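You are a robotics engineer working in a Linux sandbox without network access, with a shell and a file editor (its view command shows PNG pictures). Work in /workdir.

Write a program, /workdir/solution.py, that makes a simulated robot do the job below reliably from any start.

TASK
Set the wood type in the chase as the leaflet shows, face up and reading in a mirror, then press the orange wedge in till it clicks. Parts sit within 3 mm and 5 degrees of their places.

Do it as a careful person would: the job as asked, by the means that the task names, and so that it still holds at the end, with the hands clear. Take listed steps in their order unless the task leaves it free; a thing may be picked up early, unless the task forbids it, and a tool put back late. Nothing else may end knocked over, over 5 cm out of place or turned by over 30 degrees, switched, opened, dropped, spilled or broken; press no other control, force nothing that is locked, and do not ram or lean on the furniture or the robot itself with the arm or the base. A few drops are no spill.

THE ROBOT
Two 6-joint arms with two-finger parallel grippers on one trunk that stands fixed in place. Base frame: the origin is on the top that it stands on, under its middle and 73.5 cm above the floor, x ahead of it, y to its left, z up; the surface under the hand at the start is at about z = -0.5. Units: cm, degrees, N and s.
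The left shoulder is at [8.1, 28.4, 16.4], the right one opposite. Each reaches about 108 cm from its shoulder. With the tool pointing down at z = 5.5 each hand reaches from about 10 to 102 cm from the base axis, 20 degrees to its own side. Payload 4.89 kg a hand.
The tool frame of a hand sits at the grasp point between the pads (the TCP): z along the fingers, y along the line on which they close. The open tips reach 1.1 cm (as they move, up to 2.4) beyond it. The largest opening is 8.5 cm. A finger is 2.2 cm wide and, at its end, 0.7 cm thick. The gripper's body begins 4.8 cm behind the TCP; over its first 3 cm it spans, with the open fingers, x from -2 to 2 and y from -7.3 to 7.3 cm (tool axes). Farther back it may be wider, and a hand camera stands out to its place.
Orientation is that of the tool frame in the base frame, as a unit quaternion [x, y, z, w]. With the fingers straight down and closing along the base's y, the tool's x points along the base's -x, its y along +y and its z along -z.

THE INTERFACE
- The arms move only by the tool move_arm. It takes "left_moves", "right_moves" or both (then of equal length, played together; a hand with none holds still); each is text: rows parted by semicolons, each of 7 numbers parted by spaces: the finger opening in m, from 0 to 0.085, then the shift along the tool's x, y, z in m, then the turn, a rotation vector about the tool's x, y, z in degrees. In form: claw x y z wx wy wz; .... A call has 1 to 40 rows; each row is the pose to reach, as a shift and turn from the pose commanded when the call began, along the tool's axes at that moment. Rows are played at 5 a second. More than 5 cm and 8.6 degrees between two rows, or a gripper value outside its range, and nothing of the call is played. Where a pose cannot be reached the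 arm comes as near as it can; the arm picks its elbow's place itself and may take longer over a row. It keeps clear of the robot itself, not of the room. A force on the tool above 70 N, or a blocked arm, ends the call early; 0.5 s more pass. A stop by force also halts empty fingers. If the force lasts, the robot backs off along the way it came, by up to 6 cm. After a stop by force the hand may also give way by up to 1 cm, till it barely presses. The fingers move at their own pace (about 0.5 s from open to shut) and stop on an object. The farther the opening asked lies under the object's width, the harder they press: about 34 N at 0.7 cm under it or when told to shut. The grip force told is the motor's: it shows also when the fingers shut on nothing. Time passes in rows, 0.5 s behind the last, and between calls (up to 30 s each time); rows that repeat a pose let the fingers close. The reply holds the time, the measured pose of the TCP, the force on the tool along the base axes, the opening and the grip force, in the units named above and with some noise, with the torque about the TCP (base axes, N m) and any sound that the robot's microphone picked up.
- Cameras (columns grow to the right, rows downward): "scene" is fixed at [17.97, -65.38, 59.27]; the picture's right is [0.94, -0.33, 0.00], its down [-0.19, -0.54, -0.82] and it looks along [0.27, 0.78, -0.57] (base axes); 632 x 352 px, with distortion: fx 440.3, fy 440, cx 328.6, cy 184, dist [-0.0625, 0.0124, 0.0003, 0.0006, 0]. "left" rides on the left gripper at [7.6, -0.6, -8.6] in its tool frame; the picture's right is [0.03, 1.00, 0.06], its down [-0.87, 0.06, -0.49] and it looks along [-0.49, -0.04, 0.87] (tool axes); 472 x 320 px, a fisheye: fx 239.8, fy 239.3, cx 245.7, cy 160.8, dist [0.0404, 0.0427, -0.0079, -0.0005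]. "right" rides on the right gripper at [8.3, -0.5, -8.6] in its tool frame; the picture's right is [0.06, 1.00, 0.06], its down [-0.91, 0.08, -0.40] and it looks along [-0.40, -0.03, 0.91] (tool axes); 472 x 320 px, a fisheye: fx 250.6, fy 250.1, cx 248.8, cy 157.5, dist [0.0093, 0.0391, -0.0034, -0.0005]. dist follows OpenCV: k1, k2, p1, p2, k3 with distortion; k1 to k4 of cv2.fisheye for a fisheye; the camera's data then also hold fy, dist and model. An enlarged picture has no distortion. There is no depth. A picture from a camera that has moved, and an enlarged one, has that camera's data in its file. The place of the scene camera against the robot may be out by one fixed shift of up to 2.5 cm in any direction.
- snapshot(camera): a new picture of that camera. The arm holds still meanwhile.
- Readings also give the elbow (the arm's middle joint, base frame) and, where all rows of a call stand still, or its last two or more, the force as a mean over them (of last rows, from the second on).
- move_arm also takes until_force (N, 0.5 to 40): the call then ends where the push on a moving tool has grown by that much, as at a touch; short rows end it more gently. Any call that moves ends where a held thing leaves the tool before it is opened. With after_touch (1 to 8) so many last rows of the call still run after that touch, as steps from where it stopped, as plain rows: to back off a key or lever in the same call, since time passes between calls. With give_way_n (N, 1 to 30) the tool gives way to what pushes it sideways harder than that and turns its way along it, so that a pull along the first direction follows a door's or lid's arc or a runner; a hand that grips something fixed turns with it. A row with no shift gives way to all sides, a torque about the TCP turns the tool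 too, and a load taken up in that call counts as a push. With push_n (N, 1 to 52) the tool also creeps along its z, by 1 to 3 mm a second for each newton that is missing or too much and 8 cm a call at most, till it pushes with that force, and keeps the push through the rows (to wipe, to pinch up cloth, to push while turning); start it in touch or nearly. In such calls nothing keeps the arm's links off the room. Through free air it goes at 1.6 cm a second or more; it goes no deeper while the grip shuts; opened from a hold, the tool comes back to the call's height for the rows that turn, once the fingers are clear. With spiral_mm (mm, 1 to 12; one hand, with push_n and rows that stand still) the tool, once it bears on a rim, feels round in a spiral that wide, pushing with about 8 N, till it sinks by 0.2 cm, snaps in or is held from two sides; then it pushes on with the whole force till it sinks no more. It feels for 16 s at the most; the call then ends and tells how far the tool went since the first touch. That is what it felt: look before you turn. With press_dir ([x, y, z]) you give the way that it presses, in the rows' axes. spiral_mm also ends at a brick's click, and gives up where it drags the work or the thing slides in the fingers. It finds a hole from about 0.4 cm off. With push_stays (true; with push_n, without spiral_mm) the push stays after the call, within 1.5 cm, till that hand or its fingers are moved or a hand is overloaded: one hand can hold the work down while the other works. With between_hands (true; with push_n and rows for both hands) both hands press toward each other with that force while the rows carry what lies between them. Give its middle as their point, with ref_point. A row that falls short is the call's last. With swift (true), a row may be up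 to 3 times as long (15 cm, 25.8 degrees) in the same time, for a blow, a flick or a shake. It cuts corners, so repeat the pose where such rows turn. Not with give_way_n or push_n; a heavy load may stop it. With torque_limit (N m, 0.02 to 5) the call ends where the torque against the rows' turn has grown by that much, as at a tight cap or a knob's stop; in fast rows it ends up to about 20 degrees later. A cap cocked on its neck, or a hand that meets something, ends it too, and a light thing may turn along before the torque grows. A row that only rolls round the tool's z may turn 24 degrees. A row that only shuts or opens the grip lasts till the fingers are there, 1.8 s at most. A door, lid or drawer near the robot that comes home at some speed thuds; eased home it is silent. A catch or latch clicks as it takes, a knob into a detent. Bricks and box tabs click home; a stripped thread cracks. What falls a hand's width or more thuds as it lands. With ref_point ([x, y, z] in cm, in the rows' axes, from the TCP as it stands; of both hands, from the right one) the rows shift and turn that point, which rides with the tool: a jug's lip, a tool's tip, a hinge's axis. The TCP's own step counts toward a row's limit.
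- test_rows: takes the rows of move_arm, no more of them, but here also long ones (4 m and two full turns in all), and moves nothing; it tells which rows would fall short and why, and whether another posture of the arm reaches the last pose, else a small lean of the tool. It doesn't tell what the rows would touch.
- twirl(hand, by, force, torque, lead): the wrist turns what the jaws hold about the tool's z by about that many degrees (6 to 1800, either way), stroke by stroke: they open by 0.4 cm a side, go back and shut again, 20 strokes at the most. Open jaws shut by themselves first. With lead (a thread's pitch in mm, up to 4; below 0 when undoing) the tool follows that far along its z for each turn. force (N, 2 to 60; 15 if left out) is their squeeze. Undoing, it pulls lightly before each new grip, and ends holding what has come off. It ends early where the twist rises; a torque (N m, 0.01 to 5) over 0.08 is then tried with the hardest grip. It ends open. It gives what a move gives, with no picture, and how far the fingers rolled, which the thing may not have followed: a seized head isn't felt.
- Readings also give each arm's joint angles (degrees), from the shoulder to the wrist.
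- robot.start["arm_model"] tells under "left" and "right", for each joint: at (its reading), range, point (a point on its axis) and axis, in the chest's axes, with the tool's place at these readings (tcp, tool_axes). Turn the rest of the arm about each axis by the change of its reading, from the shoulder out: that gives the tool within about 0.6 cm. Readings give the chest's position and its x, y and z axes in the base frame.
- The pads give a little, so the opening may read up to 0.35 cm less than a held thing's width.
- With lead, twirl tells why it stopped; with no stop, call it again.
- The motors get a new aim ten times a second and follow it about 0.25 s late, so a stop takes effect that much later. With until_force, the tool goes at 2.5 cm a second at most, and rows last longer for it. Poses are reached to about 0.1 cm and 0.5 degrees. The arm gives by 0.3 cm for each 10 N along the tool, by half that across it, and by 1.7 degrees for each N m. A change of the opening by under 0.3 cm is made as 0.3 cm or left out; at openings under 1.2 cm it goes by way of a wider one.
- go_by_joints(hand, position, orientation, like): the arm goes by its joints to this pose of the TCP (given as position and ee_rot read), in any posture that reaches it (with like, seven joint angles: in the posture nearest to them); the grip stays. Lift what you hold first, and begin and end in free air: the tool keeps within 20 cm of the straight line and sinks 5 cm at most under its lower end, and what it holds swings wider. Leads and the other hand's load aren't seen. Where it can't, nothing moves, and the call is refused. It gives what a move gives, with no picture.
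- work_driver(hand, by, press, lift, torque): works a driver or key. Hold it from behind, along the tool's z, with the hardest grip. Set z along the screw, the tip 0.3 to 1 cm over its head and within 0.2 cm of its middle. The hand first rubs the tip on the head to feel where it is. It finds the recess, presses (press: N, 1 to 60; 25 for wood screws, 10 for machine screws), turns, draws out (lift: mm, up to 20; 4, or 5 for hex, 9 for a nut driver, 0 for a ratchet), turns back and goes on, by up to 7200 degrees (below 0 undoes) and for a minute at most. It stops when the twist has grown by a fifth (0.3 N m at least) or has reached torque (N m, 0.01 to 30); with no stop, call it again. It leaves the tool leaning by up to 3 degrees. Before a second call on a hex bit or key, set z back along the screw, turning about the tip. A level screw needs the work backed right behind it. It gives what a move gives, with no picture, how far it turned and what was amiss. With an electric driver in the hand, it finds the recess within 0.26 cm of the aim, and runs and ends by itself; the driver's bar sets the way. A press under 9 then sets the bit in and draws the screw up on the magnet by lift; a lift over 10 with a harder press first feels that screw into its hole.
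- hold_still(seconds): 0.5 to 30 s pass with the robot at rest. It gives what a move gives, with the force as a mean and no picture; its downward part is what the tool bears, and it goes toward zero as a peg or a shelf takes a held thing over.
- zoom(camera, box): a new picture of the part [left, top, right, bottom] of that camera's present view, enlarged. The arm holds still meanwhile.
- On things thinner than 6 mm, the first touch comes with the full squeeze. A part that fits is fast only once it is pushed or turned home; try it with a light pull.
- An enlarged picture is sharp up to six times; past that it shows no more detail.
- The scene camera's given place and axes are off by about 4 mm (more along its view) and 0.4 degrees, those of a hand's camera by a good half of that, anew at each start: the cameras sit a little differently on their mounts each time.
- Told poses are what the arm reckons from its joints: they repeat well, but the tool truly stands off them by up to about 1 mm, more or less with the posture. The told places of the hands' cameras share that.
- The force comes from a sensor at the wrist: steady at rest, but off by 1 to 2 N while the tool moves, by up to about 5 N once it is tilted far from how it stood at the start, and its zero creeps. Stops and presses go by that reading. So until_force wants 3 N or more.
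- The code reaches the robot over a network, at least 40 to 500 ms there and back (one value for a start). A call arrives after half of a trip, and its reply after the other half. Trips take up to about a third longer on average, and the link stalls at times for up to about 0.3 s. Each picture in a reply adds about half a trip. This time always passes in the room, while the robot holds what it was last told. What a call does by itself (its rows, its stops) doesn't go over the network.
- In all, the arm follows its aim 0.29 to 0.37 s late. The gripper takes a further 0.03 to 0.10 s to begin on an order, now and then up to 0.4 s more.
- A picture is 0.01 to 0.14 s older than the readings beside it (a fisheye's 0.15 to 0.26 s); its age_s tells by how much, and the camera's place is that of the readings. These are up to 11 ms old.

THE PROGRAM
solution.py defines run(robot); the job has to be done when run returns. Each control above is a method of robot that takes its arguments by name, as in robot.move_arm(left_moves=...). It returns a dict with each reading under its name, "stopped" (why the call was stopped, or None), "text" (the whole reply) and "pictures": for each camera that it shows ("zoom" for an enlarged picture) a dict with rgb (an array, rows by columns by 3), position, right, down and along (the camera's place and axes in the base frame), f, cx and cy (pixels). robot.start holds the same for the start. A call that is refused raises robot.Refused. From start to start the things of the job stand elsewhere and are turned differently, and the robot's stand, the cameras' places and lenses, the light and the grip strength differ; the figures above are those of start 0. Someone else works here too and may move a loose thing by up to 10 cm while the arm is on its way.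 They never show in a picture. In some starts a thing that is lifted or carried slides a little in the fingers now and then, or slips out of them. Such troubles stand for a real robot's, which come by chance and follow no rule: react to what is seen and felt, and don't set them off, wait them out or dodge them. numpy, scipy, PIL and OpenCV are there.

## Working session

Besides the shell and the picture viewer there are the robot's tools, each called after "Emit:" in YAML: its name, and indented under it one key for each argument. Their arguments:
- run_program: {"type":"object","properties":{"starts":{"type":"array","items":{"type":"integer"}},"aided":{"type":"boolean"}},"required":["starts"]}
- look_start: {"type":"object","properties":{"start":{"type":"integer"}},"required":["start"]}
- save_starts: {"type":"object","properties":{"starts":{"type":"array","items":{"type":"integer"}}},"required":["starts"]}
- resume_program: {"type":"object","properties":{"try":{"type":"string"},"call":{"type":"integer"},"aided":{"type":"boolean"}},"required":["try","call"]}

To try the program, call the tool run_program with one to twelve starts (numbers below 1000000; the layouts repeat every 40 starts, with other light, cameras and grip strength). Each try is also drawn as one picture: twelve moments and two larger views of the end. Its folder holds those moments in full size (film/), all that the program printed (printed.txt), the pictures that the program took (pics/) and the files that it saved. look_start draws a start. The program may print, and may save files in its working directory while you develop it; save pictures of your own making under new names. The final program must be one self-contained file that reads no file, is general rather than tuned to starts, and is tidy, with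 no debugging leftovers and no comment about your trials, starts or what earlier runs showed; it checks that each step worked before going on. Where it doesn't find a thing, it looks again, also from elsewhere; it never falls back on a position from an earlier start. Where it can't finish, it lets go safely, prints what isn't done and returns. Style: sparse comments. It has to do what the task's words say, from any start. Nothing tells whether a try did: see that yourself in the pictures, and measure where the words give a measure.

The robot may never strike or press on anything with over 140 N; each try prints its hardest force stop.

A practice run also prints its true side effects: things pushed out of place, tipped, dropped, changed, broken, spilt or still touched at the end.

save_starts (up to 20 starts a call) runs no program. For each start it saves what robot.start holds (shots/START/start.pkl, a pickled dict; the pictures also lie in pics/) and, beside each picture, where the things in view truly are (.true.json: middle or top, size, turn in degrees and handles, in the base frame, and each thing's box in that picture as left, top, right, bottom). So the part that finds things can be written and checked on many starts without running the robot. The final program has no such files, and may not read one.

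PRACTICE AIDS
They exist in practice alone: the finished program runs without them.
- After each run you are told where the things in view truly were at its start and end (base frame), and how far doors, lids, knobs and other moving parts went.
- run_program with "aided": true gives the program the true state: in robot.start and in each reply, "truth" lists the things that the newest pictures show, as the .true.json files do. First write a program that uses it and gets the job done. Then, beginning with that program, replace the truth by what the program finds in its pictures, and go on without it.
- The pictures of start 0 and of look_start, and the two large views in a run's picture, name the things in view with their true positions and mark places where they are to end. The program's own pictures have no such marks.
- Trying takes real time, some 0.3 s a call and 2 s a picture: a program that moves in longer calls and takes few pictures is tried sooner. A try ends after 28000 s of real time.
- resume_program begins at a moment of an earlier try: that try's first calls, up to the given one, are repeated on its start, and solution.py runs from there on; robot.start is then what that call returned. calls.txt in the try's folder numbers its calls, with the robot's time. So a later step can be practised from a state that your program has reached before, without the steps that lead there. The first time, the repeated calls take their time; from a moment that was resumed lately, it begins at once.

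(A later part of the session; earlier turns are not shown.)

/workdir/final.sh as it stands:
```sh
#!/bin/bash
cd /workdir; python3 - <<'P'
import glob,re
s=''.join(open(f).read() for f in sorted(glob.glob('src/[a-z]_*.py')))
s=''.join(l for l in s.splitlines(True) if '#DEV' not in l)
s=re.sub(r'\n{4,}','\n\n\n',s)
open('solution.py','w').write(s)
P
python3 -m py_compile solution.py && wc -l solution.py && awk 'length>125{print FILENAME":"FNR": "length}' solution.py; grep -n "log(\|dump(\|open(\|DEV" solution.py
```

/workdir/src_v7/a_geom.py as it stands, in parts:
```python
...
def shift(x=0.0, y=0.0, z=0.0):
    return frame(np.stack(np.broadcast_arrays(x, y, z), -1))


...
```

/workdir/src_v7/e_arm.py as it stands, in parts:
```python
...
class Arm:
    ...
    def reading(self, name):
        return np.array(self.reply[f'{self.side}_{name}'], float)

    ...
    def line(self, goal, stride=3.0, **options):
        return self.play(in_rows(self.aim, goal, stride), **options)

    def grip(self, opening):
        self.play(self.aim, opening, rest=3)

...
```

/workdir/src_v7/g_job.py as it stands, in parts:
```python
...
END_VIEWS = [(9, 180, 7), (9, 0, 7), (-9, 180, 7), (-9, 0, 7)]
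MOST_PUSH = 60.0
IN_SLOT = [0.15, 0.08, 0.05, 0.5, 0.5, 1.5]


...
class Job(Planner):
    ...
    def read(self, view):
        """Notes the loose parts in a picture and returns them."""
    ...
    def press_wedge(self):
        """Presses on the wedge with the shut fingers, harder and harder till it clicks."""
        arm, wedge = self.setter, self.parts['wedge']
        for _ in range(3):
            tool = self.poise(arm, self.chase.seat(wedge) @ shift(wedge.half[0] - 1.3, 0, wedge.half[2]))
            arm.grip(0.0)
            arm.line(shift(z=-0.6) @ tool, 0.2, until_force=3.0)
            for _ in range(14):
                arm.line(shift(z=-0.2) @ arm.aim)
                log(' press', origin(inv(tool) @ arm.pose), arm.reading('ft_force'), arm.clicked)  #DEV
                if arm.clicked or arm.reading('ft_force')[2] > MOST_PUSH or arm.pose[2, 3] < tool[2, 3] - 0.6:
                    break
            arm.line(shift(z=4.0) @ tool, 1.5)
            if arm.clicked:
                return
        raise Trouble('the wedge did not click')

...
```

View /tmp/w2001.png

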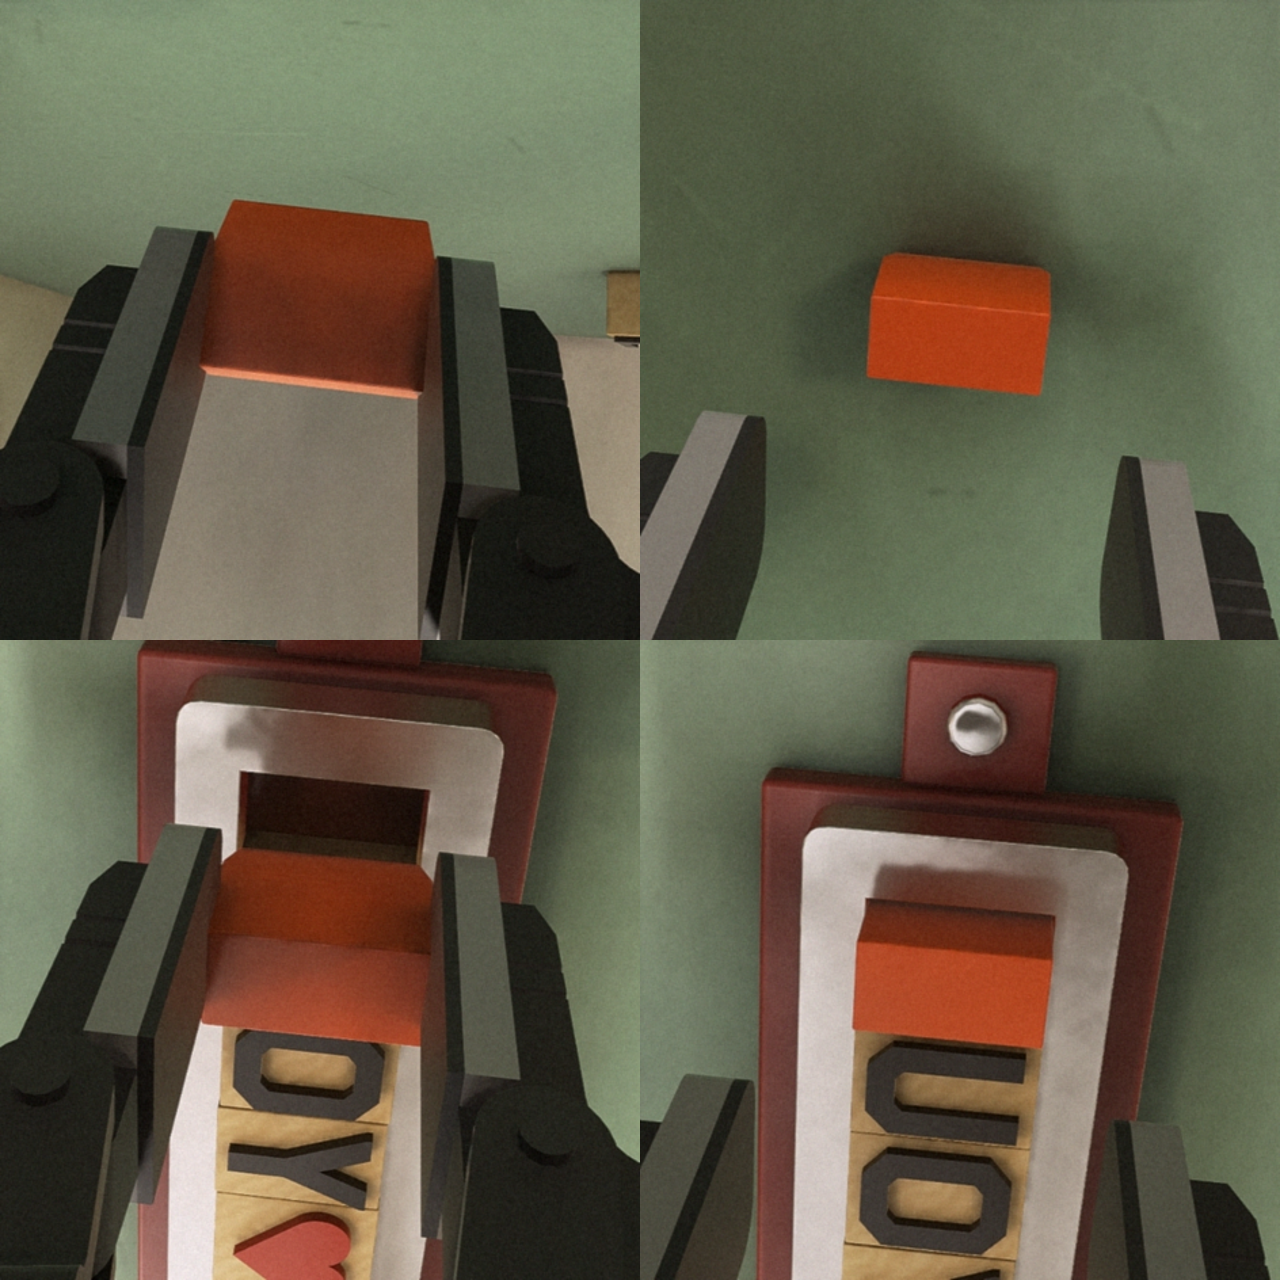

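```bash
cd /workdir && cat > solution.py <<'E'
import numpy as np
from scipy.spatial.transform import Rotation
def run(robot):
    def show(r):
        print(np.round(r['right_position'],2), r['right_ft_force'], r['right_torque'], r['right_ee_rot'], r['right_width'], r.get('heard'), r.get('stopped'))
    r = robot.start
    R = Rotation.from_quat(r['right_ee_rot']).as_matrix()
    for k in range(16):
        f = np.array(r['right_ft_force'])
        d = R.T @ np.r_[0.015 * f[:2], -0.2] / 100
        r = robot.move_arm(right_moves=';'.join(['0 %.5f %.5f %.5f 0 0 0' % tuple(d)]*3))
        show(r)
        if r.get('stopped') or 'click' in str(r.get('heard')) or r['right_ft_force'][2] > 64: break
    r = robot.move_arm(right_moves='0 0 0 -0.02 0 0 0;0 0 0 -0.04 0 0 0;0 0 0 -0.06 0 0 0')
E
```

```text
(no output)
```

Emit:
resume_program:
  try: "039_start2001"
  call: 358

```text
start 2001: the program ran to its end; ended at 698 s after 17 calls; force stops 0; side effects: none; picture: runs/041_start2001/film.png
truly, at the start (base frame, cm): letter t type block middle [24.8, 30.3, 0.1], turned 73.0 degrees; letter h type block middle [22.3, -8.9, 0.1], turned 130.0 degrees; letter a type block middle [15.3, 13.0, 0.1], turned -55.0 degrees; letter n type block middle [18.0, -6.4, 0.1], turned 130.0 degrees; letter k type block middle [41.4, -2.2, 0.1], turned 22.0 degrees; heart type block middle [39.7, -14.3, 0.1], turned -143.0 degrees; letter y type block middle [11.9, 17.3, 0.1], turned -122.0 degrees; letter o type block middle [11.7, -7.4, 0.1], turned 72.0 degrees; letter u type block middle [21.6, 40.4, 0.1], turned -156.0 degrees; lock wedge middle [31.2, 18.4, -0.2], turned -48.0 degrees; type leaflet middle [56.8, -5.2, 12.5], turned -85.0 degrees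; letter e type block middle [32.9, 38.7, 0.3], turned -74.0 degrees; letter l type block middle [35.4, -25.0, 0.3], turned -106.0 degrees
truly, at the end (base frame, cm): letter t type block middle [25.7, -3.4, 0.9], turned -88.0 degrees; letter h type block middle [25.7, -1.4, 0.9], turned -88.0 degrees; letter a type block middle [25.6, 0.7, 0.9], turned -88.0 degrees; letter n type block middle [25.5, 2.8, 0.9], turned -88.0 degrees; letter k type block middle [25.5, 4.8, 0.9], turned -88.0 degrees; heart type block middle [25.4, 7.1, 0.9], turned -88.0 degrees; letter y type block middle [25.3, 9.3, 0.9], turned -88.0 degrees; letter o type block middle [25.2, 11.4, 0.9], turned -88.0 degrees; letter u type block middle [25.1, 13.5, 0.9], turned -88.0 degrees; lock wedge middle [25.1, 15.2, 0.9], turned 92.0 degrees; letter e type block middle [32.9, 38.7, 0.3], turned -74.0 degrees; type leaflet middle [56.8, -5.2, 12.5], turned -85.0 degrees; letter l type block middle [35.4, -25.0, 0.3], turned -106.0 degrees
[25.08 15.72  4.36] [-0.5, -1.0, 4.6] [0.01, 0.01, 0.0] [0.695, 0.719, 0.0, 0.0] 0.0 None None
[25.08 15.71  4.36] [0.0, -0.4, 9.2] [0.1, 0.03, 0.0] [0.695, 0.719, 0.001, 0.0] 0.0 None None
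[25.11 15.74  4.35] [-1.1, -1.0, 13.8] [-0.07, 0.04, -0.02] [0.695, 0.719, 0.001, 0.0] 0.0 None None
[25.1  15.74  4.34] [-1.7, -2.3, 18.4] [-0.06, 0.06, 0.0] [0.695, 0.719, 0.001, 0.0] 0.0 None None
[25.1  15.75  4.34] [0.1, -4.5, 22.7] [-0.16, 0.03, 0.05] [0.694, 0.72, 0.001, 0.002] 0.0 None None
[25.1  15.74  4.33] [-1.2, -1.8, 27.0] [-0.12, 0.11, 0.03] [0.694, 0.72, 0.003, 0.0] 0.0 None None
[25.1  15.74  4.33] [-2.3, -3.1, 32.0] [-0.1, 0.08, 0.04] [0.694, 0.72, 0.003, 0.0] 0.0 None None
[25.1  15.73  4.33] [-2.0, -1.0, 35.5] [-0.14, 0.04, 0.02] [0.694, 0.72, 0.004, 0.0] 0.0 None None
[25.09 15.73  4.32] [0.2, -2.4, 37.9] [-0.2, 0.01, 0.02] [0.694, 0.72, 0.004, 0.002] 0.0 None None
[25.09 15.72  4.32] [-1.6, -0.4, 42.5] [-0.13, 0.07, 0.01] [0.694, 0.72, 0.005, -0.001] 0.0 None None
[25.09 15.72  4.32] [0.0, -2.1, 46.7] [-0.22, 0.05, 0.02] [0.694, 0.72, 0.006, 0.001] 0.0 None None
[25.07 15.73  4.2 ] [-3.6, -2.2, 50.2] [-0.23, 0.1, -0.01] [0.694, 0.72, 0.005, 0.0] 0.0 snap None
[25.05 15.73  4.2 ] [-1.8, -4.6, 55.4] [-0.35, 0.04, 0.01] [0.694, 0.72, 0.006, 0.002] 0.0 None None
[25.05 15.72  4.19] [-0.6, -2.6, 58.4] [-0.34, 0.08, 0.0] [0.695, 0.719, 0.008, 0.002] 0.0 None None
[25.06 15.72  4.18] [-3.6, -2.8, 62.8] [-0.33, 0.13, -0.02] [0.695, 0.719, 0.007, 0.0] 0.0 None None
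[25.04 15.72  4.18] [-1.1, -2.5, 66.9] [-0.32, 0.05, -0.01] [0.695, 0.719, 0.009, 0.002] 0.0 None None
```

```bash
cd /workdir && sed -n 1,10p src/g_job.py && sed -n 538,558p src/g_job.py && python - <<'E'
p='src/g_job.py'
s=open(p).read()
s=s.replace("MOST_PUSH = 60.0\n","MOST_PUSH = 60.0\nGIVE_PER_NEWTON = 0.015\n")
s=s.replace('''        """Presses on the wedge with the shut fingers, harder and harder till it clicks."""''','''        """Presses the wedge with the shut fingers, ever harder till it clicks, yielding to side loads that would jam it."""''')
s=s.replace('''            arm.grip(0.0)
            arm.line(shift(z=-0.6) @ tool, 0.2, until_force=3.0)
            for _ in range(14):
                arm.line(shift(z=-0.2) @ arm.aim)
''','''            arm.grip(0.0)
            idle = arm.reading('ft_force')
            arm.line(shift(z=-0.6) @ tool, 0.2, until_force=3.0)
            for _ in range(18):
                x, y, _ = GIVE_PER_NEWTON * (arm.reading('ft_force') - idle)
                arm.line(shift(x, y, -0.2) @ arm.aim)
''')
open(p,'w').write(s)
E
diff src_v7/g_job.py src/g_job.py; ./build.sh
```

```text
# ---------------------------------------------------------------- the job

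SURVEY_HEIGHT = 37.0
WHOLE_VIEWS = [(0, 90, 17), (0, -90, 17)]
END_VIEWS = [(9, 180, 7), (9, 0, 7), (-9, 180, 7), (-9, 0, 7)]
MOST_PUSH = 60.0
IN_SLOT = [0.15, 0.08, 0.05, 0.5, 0.5, 1.5]

        raise Trouble('the line does not stay in place')

    def press_wedge(self):
        """Presses on the wedge with the shut fingers, harder and harder till it clicks."""
        arm, wedge = self.setter, self.parts['wedge']
        for _ in range(3):
            tool = self.poise(arm, self.chase.seat(wedge) @ shift(wedge.half[0] - 1.3, 0, wedge.half[2]))
            arm.grip(0.0)
            arm.line(shift(z=-0.6) @ tool, 0.2, until_force=3.0)
            for _ in range(14):
                arm.line(shift(z=-0.2) @ arm.aim)
                log(' press', origin(inv(tool) @ arm.pose), arm.reading('ft_force'), arm.clicked)  #DEV
                if arm.clicked or arm.reading('ft_force')[2] > MOST_PUSH or arm.pose[2, 3] < tool[2, 3] - 0.6:
                    break
            arm.line(shift(z=4.0) @ tool, 1.5)
            if arm.clicked:
                return
        raise Trouble('the wedge did not click')

    def work(self):
        self.tiles = list(self.survey())
8a9
> GIVE_PER_NEWTON = 0.015
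541c542
<         """Presses on the wedge with the shut fingers, harder and harder till it clicks."""
---
>         """Presses the wedge with the shut fingers, ever harder till it clicks, yielding to side loads that would jam it."""
545a547
>             idle = arm.reading('ft_force')
547,548c549,551
<             for _ in range(14):
<                 arm.line(shift(z=-0.2) @ arm.aim)
---
>             for _ in range(18):
>                 x, y, _ = GIVE_PER_NEWTON * (arm.reading('ft_force') - idle)
>                 arm.line(shift(x, y, -0.2) @ arm.aim)
1814 solution.py
```

Emit:
run_program:
  starts: [2001,1210,1231,1234]

```text
start 2001: the program ran to its end; ended at 707 s after 377 calls; force stops 0; side effects: none; picture: runs/042_start2001/film.png
truly, at the start (base frame, cm): letter t type block middle [24.8, 30.3, 0.1], turned 73.0 degrees; letter h type block middle [22.3, -8.9, 0.1], turned 130.0 degrees; letter a type block middle [15.3, 13.0, 0.1], turned -55.0 degrees; letter n type block middle [18.0, -6.4, 0.1], turned 130.0 degrees; letter k type block middle [41.4, -2.2, 0.1], turned 22.0 degrees; heart type block middle [39.7, -14.3, 0.1], turned -143.0 degrees; letter y type block middle [11.9, 17.3, 0.1], turned -122.0 degrees; letter o type block middle [11.7, -7.4, 0.1], turned 72.0 degrees; letter u type block middle [21.6, 40.4, 0.1], turned -156.0 degrees; lock wedge middle [31.2, 18.4, -0.2], turned -48.0 degrees; type leaflet middle [56.8, -5.2, 12.5], turned -85.0 degrees; letter e type block middle [32.9, 38.7, 0.3], turned -74.0 degrees; letter l type block middle [35.4, -25.0, 0.3], turned -106.0 degrees
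truly, at the end (base frame, cm): letter t type block middle [25.8, -3.4, 0.9], turned -88.0 degrees; letter h type block middle [25.7, -1.4, 0.9], turned -88.0 degrees; letter a type block middle [25.6, 0.7, 0.9], turned -88.0 degrees; letter n type block middle [25.5, 2.8, 0.9], turned -88.0 degrees; letter k type block middle [25.4, 4.8, 0.9], turned -88.0 degrees; heart type block middle [25.4, 7.1, 0.9], turned -88.0 degrees; letter y type block middle [25.3, 9.3, 0.9], turned -88.0 degrees; letter o type block middle [25.2, 11.4, 0.9], turned -88.0 degrees; letter u type block middle [25.1, 13.5, 0.9], turned -88.0 degrees; lock wedge middle [25.1, 15.2, 0.9], turned -88.0 degrees
The line is set and the wedge has clicked in.

start 1210: the program ran to its end; ended at 563 s after 351 calls; force stops 0; side effects: none; picture: runs/042_start1210/film.png
truly, at the start (base frame, cm): letter t type block middle [34.8, -6.7, 0.5], turned 18.0 degrees; letter h type block middle [20.5, 3.6, 0.5], turned -176.0 degrees; letter a type block middle [37.1, 14.7, 0.5], turned 101.0 degrees; letter n type block middle [38.0, 8.8, 0.5], turned -58.0 degrees; letter k type block middle [27.4, -19.2, 0.5], turned -102.0 degrees; heart type block middle [40.9, -19.8, 0.5], turned 78.0 degrees; letter y type block middle [34.2, 1.5, 0.5], turned -144.0 degrees; letter o type block middle [26.5, -25.4, 0.5], turned 9.0 degrees; letter u type block middle [12.5, -6.8, 0.5], turned 35.0 degrees; lock wedge middle [38.8, 21.9, 0.2], turned -124.0 degrees; type leaflet middle [58.2, 3.6, 12.7], turned -91.0 degrees; dispenser leaflet middle [55.4, -60.6, 12.7], turned -92.0 degrees; yellow ribbon spool middle [38.6, -33.4, 2.9], turned 77.0 degrees; blue ribbon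 spool middle [37.3, -38.7, 3.1], turned -103.0 degrees; letter e type block middle [33.2, 29.0, 0.3], turned 46.0 degrees; red ribbon spool middle [36.0, -44.4, 2.7], turned 77.0 degrees
truly, at the end (base frame, cm): letter t type block middle [26.6, -4.5, 1.4], turned -92.0 degrees; letter h type block middle [26.6, -2.3, 1.4], turned 88.0 degrees; letter a type block middle [26.7, 0.0, 1.4], turned -92.0 degrees; letter n type block middle [26.7, 2.3, 1.4], turned 88.0 degrees; letter k type block middle [26.9, 4.6, 1.4], turned -92.0 degrees; heart type block middle [26.9, 7.1, 1.4], turned -92.0 degrees; letter y type block middle [27.0, 9.6, 1.4], turned -92.0 degrees; letter o type block middle [27.0, 11.9, 1.4], turned -92.0 degrees; letter u type block middle [27.1, 14.2, 1.4], turned -92.0 degrees; lock wedge middle [27.2, 16.3, 1.3], turned -92.0 degrees
The line is set and the wedge has clicked in.

start 1231: the program ran to its end; ended at 734 s after 398 calls; force stops 0; side effects: none; picture: runs/042_start1231/film.png
truly, at the start (base frame, cm): letter t type block middle [45.2, 56.6, 0.3], turned -112.0 degrees; letter h type block middle [21.3, 43.8, 0.3], turned -30.0 degrees; letter a type block middle [27.8, 67.9, 0.3], turned 174.0 degrees; letter n type block middle [52.2, 63.4, 0.3], turned 60.0 degrees; letter k type block middle [48.8, 44.0, 0.3], turned -158.0 degrees; heart type block middle [58.9, 68.7, 0.3], turned 129.0 degrees; letter y type block middle [28.1, 56.5, 0.3], turned 179.0 degrees; letter o type block middle [49.6, 71.2, 0.3], turned -49.0 degrees; letter u type block middle [30.3, 49.0, 0.3], turned -26.0 degrees; lock wedge middle [39.7, 36.6, -0.1], turned -140.0 degrees; red ribbon spool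 middle [37.9, 5.7, 2.7], turned -116.0 degrees; blue ribbon spool middle [40.4, 10.9, 2.7], turned -116.0 degrees; yellow ribbon spool middle [42.7, 15.8, 3.1], turned -116.0 degrees; spool rest middle [40.2, 10.6, 0.1], turned -116.0 degrees; dispenser cheek middle [29.2, 17.1, 2.6], turned 30.0 degrees; dispenser cheek middle [33.4, 19.5, 2.6], turned 30.0 degrees
truly, at the end (base frame, cm): letter t type block middle [37.6, 46.8, 1.1], turned -100.0 degrees; letter h type block middle [38.0, 48.9, 1.1], turned 80.0 degrees; letter a type block middle [38.4, 51.1, 1.1], turned -100.0 degrees; letter n type block middle [38.8, 53.4, 1.1], turned -100.0 degrees; letter k type block middle [39.2, 55.7, 1.1], turned -100.0 degrees; heart type block middle [39.7, 58.1, 1.1], turned -101.0 degrees; letter y type block middle [40.1, 60.5, 1.1], turned -101.0 degrees; letter o type block middle [40.5, 62.8, 1.1], turned 80.0 degrees; letter u type block middle [40.9, 65.0, 1.1], turned -100.0 degrees; lock wedge middle [41.3, 67.0, 1.1], turned 80.0 degrees
The A block needs another try: it was not gripped.
The A block needs another try: it was not where it had been.
The line is set and the wedge has clicked in.

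start 1234: the program ran to its end; ended at 661 s after 376 calls; force stops 0; side effects: none; picture: runs/042_start1234/film.png
truly, at the start (base frame, cm): letter t type block middle [39.0, -7.7, 0.7], turned 71.0 degrees; letter h type block middle [18.2, 9.9, 0.7], turned -59.0 degrees; letter a type block middle [20.2, -12.8, 0.7], turned 166.0 degrees; letter n type block middle [19.6, 36.3, 0.7], turned 171.0 degrees; letter k type block middle [47.7, 4.0, 0.7], turned -5.0 degrees; heart type block middle [39.5, 24.2, 0.7], turned -103.0 degrees; letter y type block middle [30.6, -16.6, 0.7], turned 149.0 degrees; letter o type block middle [17.3, -5.0, 0.7], turned -100.0 degrees; letter u type block middle [36.1, -3.6, 0.7], turned 43.0 degrees; lock wedge middle [12.4, 0.2, 0.4], turned 15.0 degrees; type leaflet middle [60.5, 6.1, 13.4], turned -88.0 degrees; yellow ribbon spool middle [44.4, -31.0, 3.4], turned -116.0 degrees; blue ribbon spool middle [42.0, -36.0, 3.2], turned -116.0 degrees; spool rest middle [41.9, -36.3, 0.5], turned -116.0 degrees; red ribbon spool middle [39.5, -41.3, 2.9], turned -116.0 degrees; letter l type block middle [34.0, -26.5, 0.5], turned -109.0 degrees
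truly, at the end (base frame, cm): letter t type block middle [28.6, -4.4, 1.4], turned -89.0 degrees; letter h type block middle [28.5, -2.4, 1.4], turned -89.0 degrees; letter a type block middle [28.5, -0.4, 1.4], turned -89.0 degrees; letter n type block middle [28.4, 1.8, 1.4], turned -89.0 degrees; letter k type block middle [28.4, 3.8, 1.4], turned -89.0 degrees; heart type block middle [28.3, 6.1, 1.4], turned -89.0 degrees; letter y type block middle [28.2, 8.3, 1.4], turned -89.0 degrees; letter o type block middle [28.2, 10.4, 1.4], turned 91.0 degrees; letter u type block middle [28.2, 12.4, 1.4], turned -89.0 degrees; lock wedge middle [28.1, 14.2, 1.4], turned 91.0 degrees
The line is set and the wedge has clicked in.
```

```bash
cd /workdir && for d in runs/042_start*; do echo == $d; grep -E "press|FINAL" $d/log.txt | cut -c1-170; done; ./final.sh; md5sum solution.py; cp solution.py keep/final_v8.py; rm -rf src_v8; cp -r src src_v8; diff keep/final_v7.py solution.py
```

```text
== runs/042_start1210
 press [-0.01, 0.03, -0.13] [-1.5, 1.5, 6.7] False
 press [0.0, 0.03, -0.12] [-2.5, -0.3, 11.5] False
 press [-0.01, 0.03, -0.12] [-2.6, 1.3, 15.4] False
 press [-0.01, 0.03, -0.12] [-3.4, 0.4, 20.0] False
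 press [0.0, 0.02, -0.11] [-1.6, -0.8, 24.3] False
 press [-0.02, 0.02, -0.11] [-1.9, 1.0, 28.1] False
 press [-0.02, 0.02, -0.1] [-2.8, 0.1, 33.0] False
 press [-0.01, 0.02, -0.1] [-3.3, -1.3, 37.6] False
 press [-0.02, 0.02, -0.09] [-3.6, 0.4, 41.6] False
 press [-0.02, 0.02, -0.09] [-4.3, -0.5, 46.1] False
 press [0.0, -0.03, 0.02] [-2.3, -1.5, 46.3] True
FINAL [] [0.01, 0.02, 0.02, 0.01, 0.0, -0.02, 0.0, 0.02, -0.02, -0.07]
== runs/042_start1231
 press [-0.03, 0.04, -0.13] [-0.6, -0.4, 5.5] False
 press [0.01, 0.02, -0.12] [0.6, -3.3, 10.7] False
 press [0.0, 0.02, -0.12] [-0.1, -1.7, 15.6] False
 press [0.0, 0.02, -0.11] [-0.5, -2.4, 20.4] False
 press [0.02, 0.03, -0.11] [-1.4, -3.2, 25.8] False
 press [0.0, 0.02, -0.1] [-0.7, -3.4, 30.7] False
 press [0.0, 0.06, -0.1] [-2.9, -2.4, 35.4] False
 press [0.0, 0.06, -0.09] [-0.7, -3.5, 39.9] False
 press [0.0, 0.06, -0.08] [-0.4, -4.1, 44.9] False
 press [-0.05, 0.02, -0.0] [-2.2, -1.2, 44.9] True
FINAL [] [-0.03, -0.01, -0.01, -0.01, -0.01, -0.01, -0.0, -0.04, -0.03, -0.07]
== runs/042_start1234
 press [0.01, -0.08, -0.13] [-0.6, 0.7, 6.0] False
 press [0.01, -0.06, -0.13] [-2.1, 1.8, 11.8] False
 press [0.01, -0.05, -0.12] [-4.1, 2.8, 18.2] False
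 press [0.02, -0.06, -0.11] [-3.4, 2.6, 23.6] False
 press [0.03, -0.07, -0.1] [-2.1, 1.3, 28.3] False
 press [0.03, -0.07, -0.1] [-3.7, 2.5, 34.1] False
 press [0.03, -0.06, -0.09] [-4.5, 2.4, 37.3] False
 press [0.03, -0.08, -0.07] [-3.6, 2.2, 42.1] False
 press [0.06, -0.11, -0.0] [-5.3, 3.0, 48.4] True
FINAL [] [-0.02, -0.01, 0.03, 0.01, -0.01, 0.0, 0.01, 0.03, -0.01, -0.06]
== runs/042_start2001
 press [-0.04, 0.09, -0.11] [-0.6, -0.6, 5.0] False
 press [0.0, 0.07, -0.1] [0.4, -2.9, 8.9] False
 press [-0.01, 0.08, -0.1] [-0.4, -1.3, 13.4] False
 press [-0.01, 0.09, -0.09] [-1.3, -1.7, 18.2] False
 press [-0.01, 0.09, -0.09] [-2.5, -3.6, 22.9] False
 press [-0.01, 0.08, -0.08] [-2.1, -1.6, 27.2] False
 press [-0.01, 0.07, -0.08] [0.0, -3.6, 31.7] False
 press [-0.01, 0.08, -0.07] [-3.4, -3.7, 36.8] False
 press [-0.01, 0.07, -0.07] [-0.4, -3.0, 40.3] False
 press [-0.01, 0.07, -0.07] [-2.9, -2.2, 43.2] False
 press [-0.01, 0.06, -0.07] [0.0, -2.4, 47.2] False
 press [-0.01, 0.05, 0.02] [-0.7, -3.3, 50.7] True
FINAL [] [0.03, 0.04, 0.04, 0.03, 0.03, 0.02, 0.05, 0.01, -0.0, -0.03]
1760 solution.py
336:        return np.log(cv2.GaussianBlur(self.rgb, (0, 0), 0.9) + 8.0)
634:        pale = (colours[..., 1] + 8) / (colours[..., 0] + 8) + np.log(colours[..., 1] + 8) / 4
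825bf68c7a0f2c2d00f4c8ed7142d7bc  solution.py
1214a1215
> GIVE_PER_NEWTON = 0.015
1705c1706
<         """Presses on the wedge with the shut fingers, harder and harder till it clicks."""
---
>         """Presses the wedge with the shut fingers, ever harder till it clicks, yielding to side loads that would jam it."""
1709a1711
>             idle = arm.reading('ft_force')
1711,1712c1713,1715
<             for _ in range(14):
<                 arm.line(shift(z=-0.2) @ arm.aim)
---
>             for _ in range(18):
>                 x, y, _ = GIVE_PER_NEWTON * (arm.reading('ft_force') - idle)
>                 arm.line(shift(x, y, -0.2) @ arm.aim)
```

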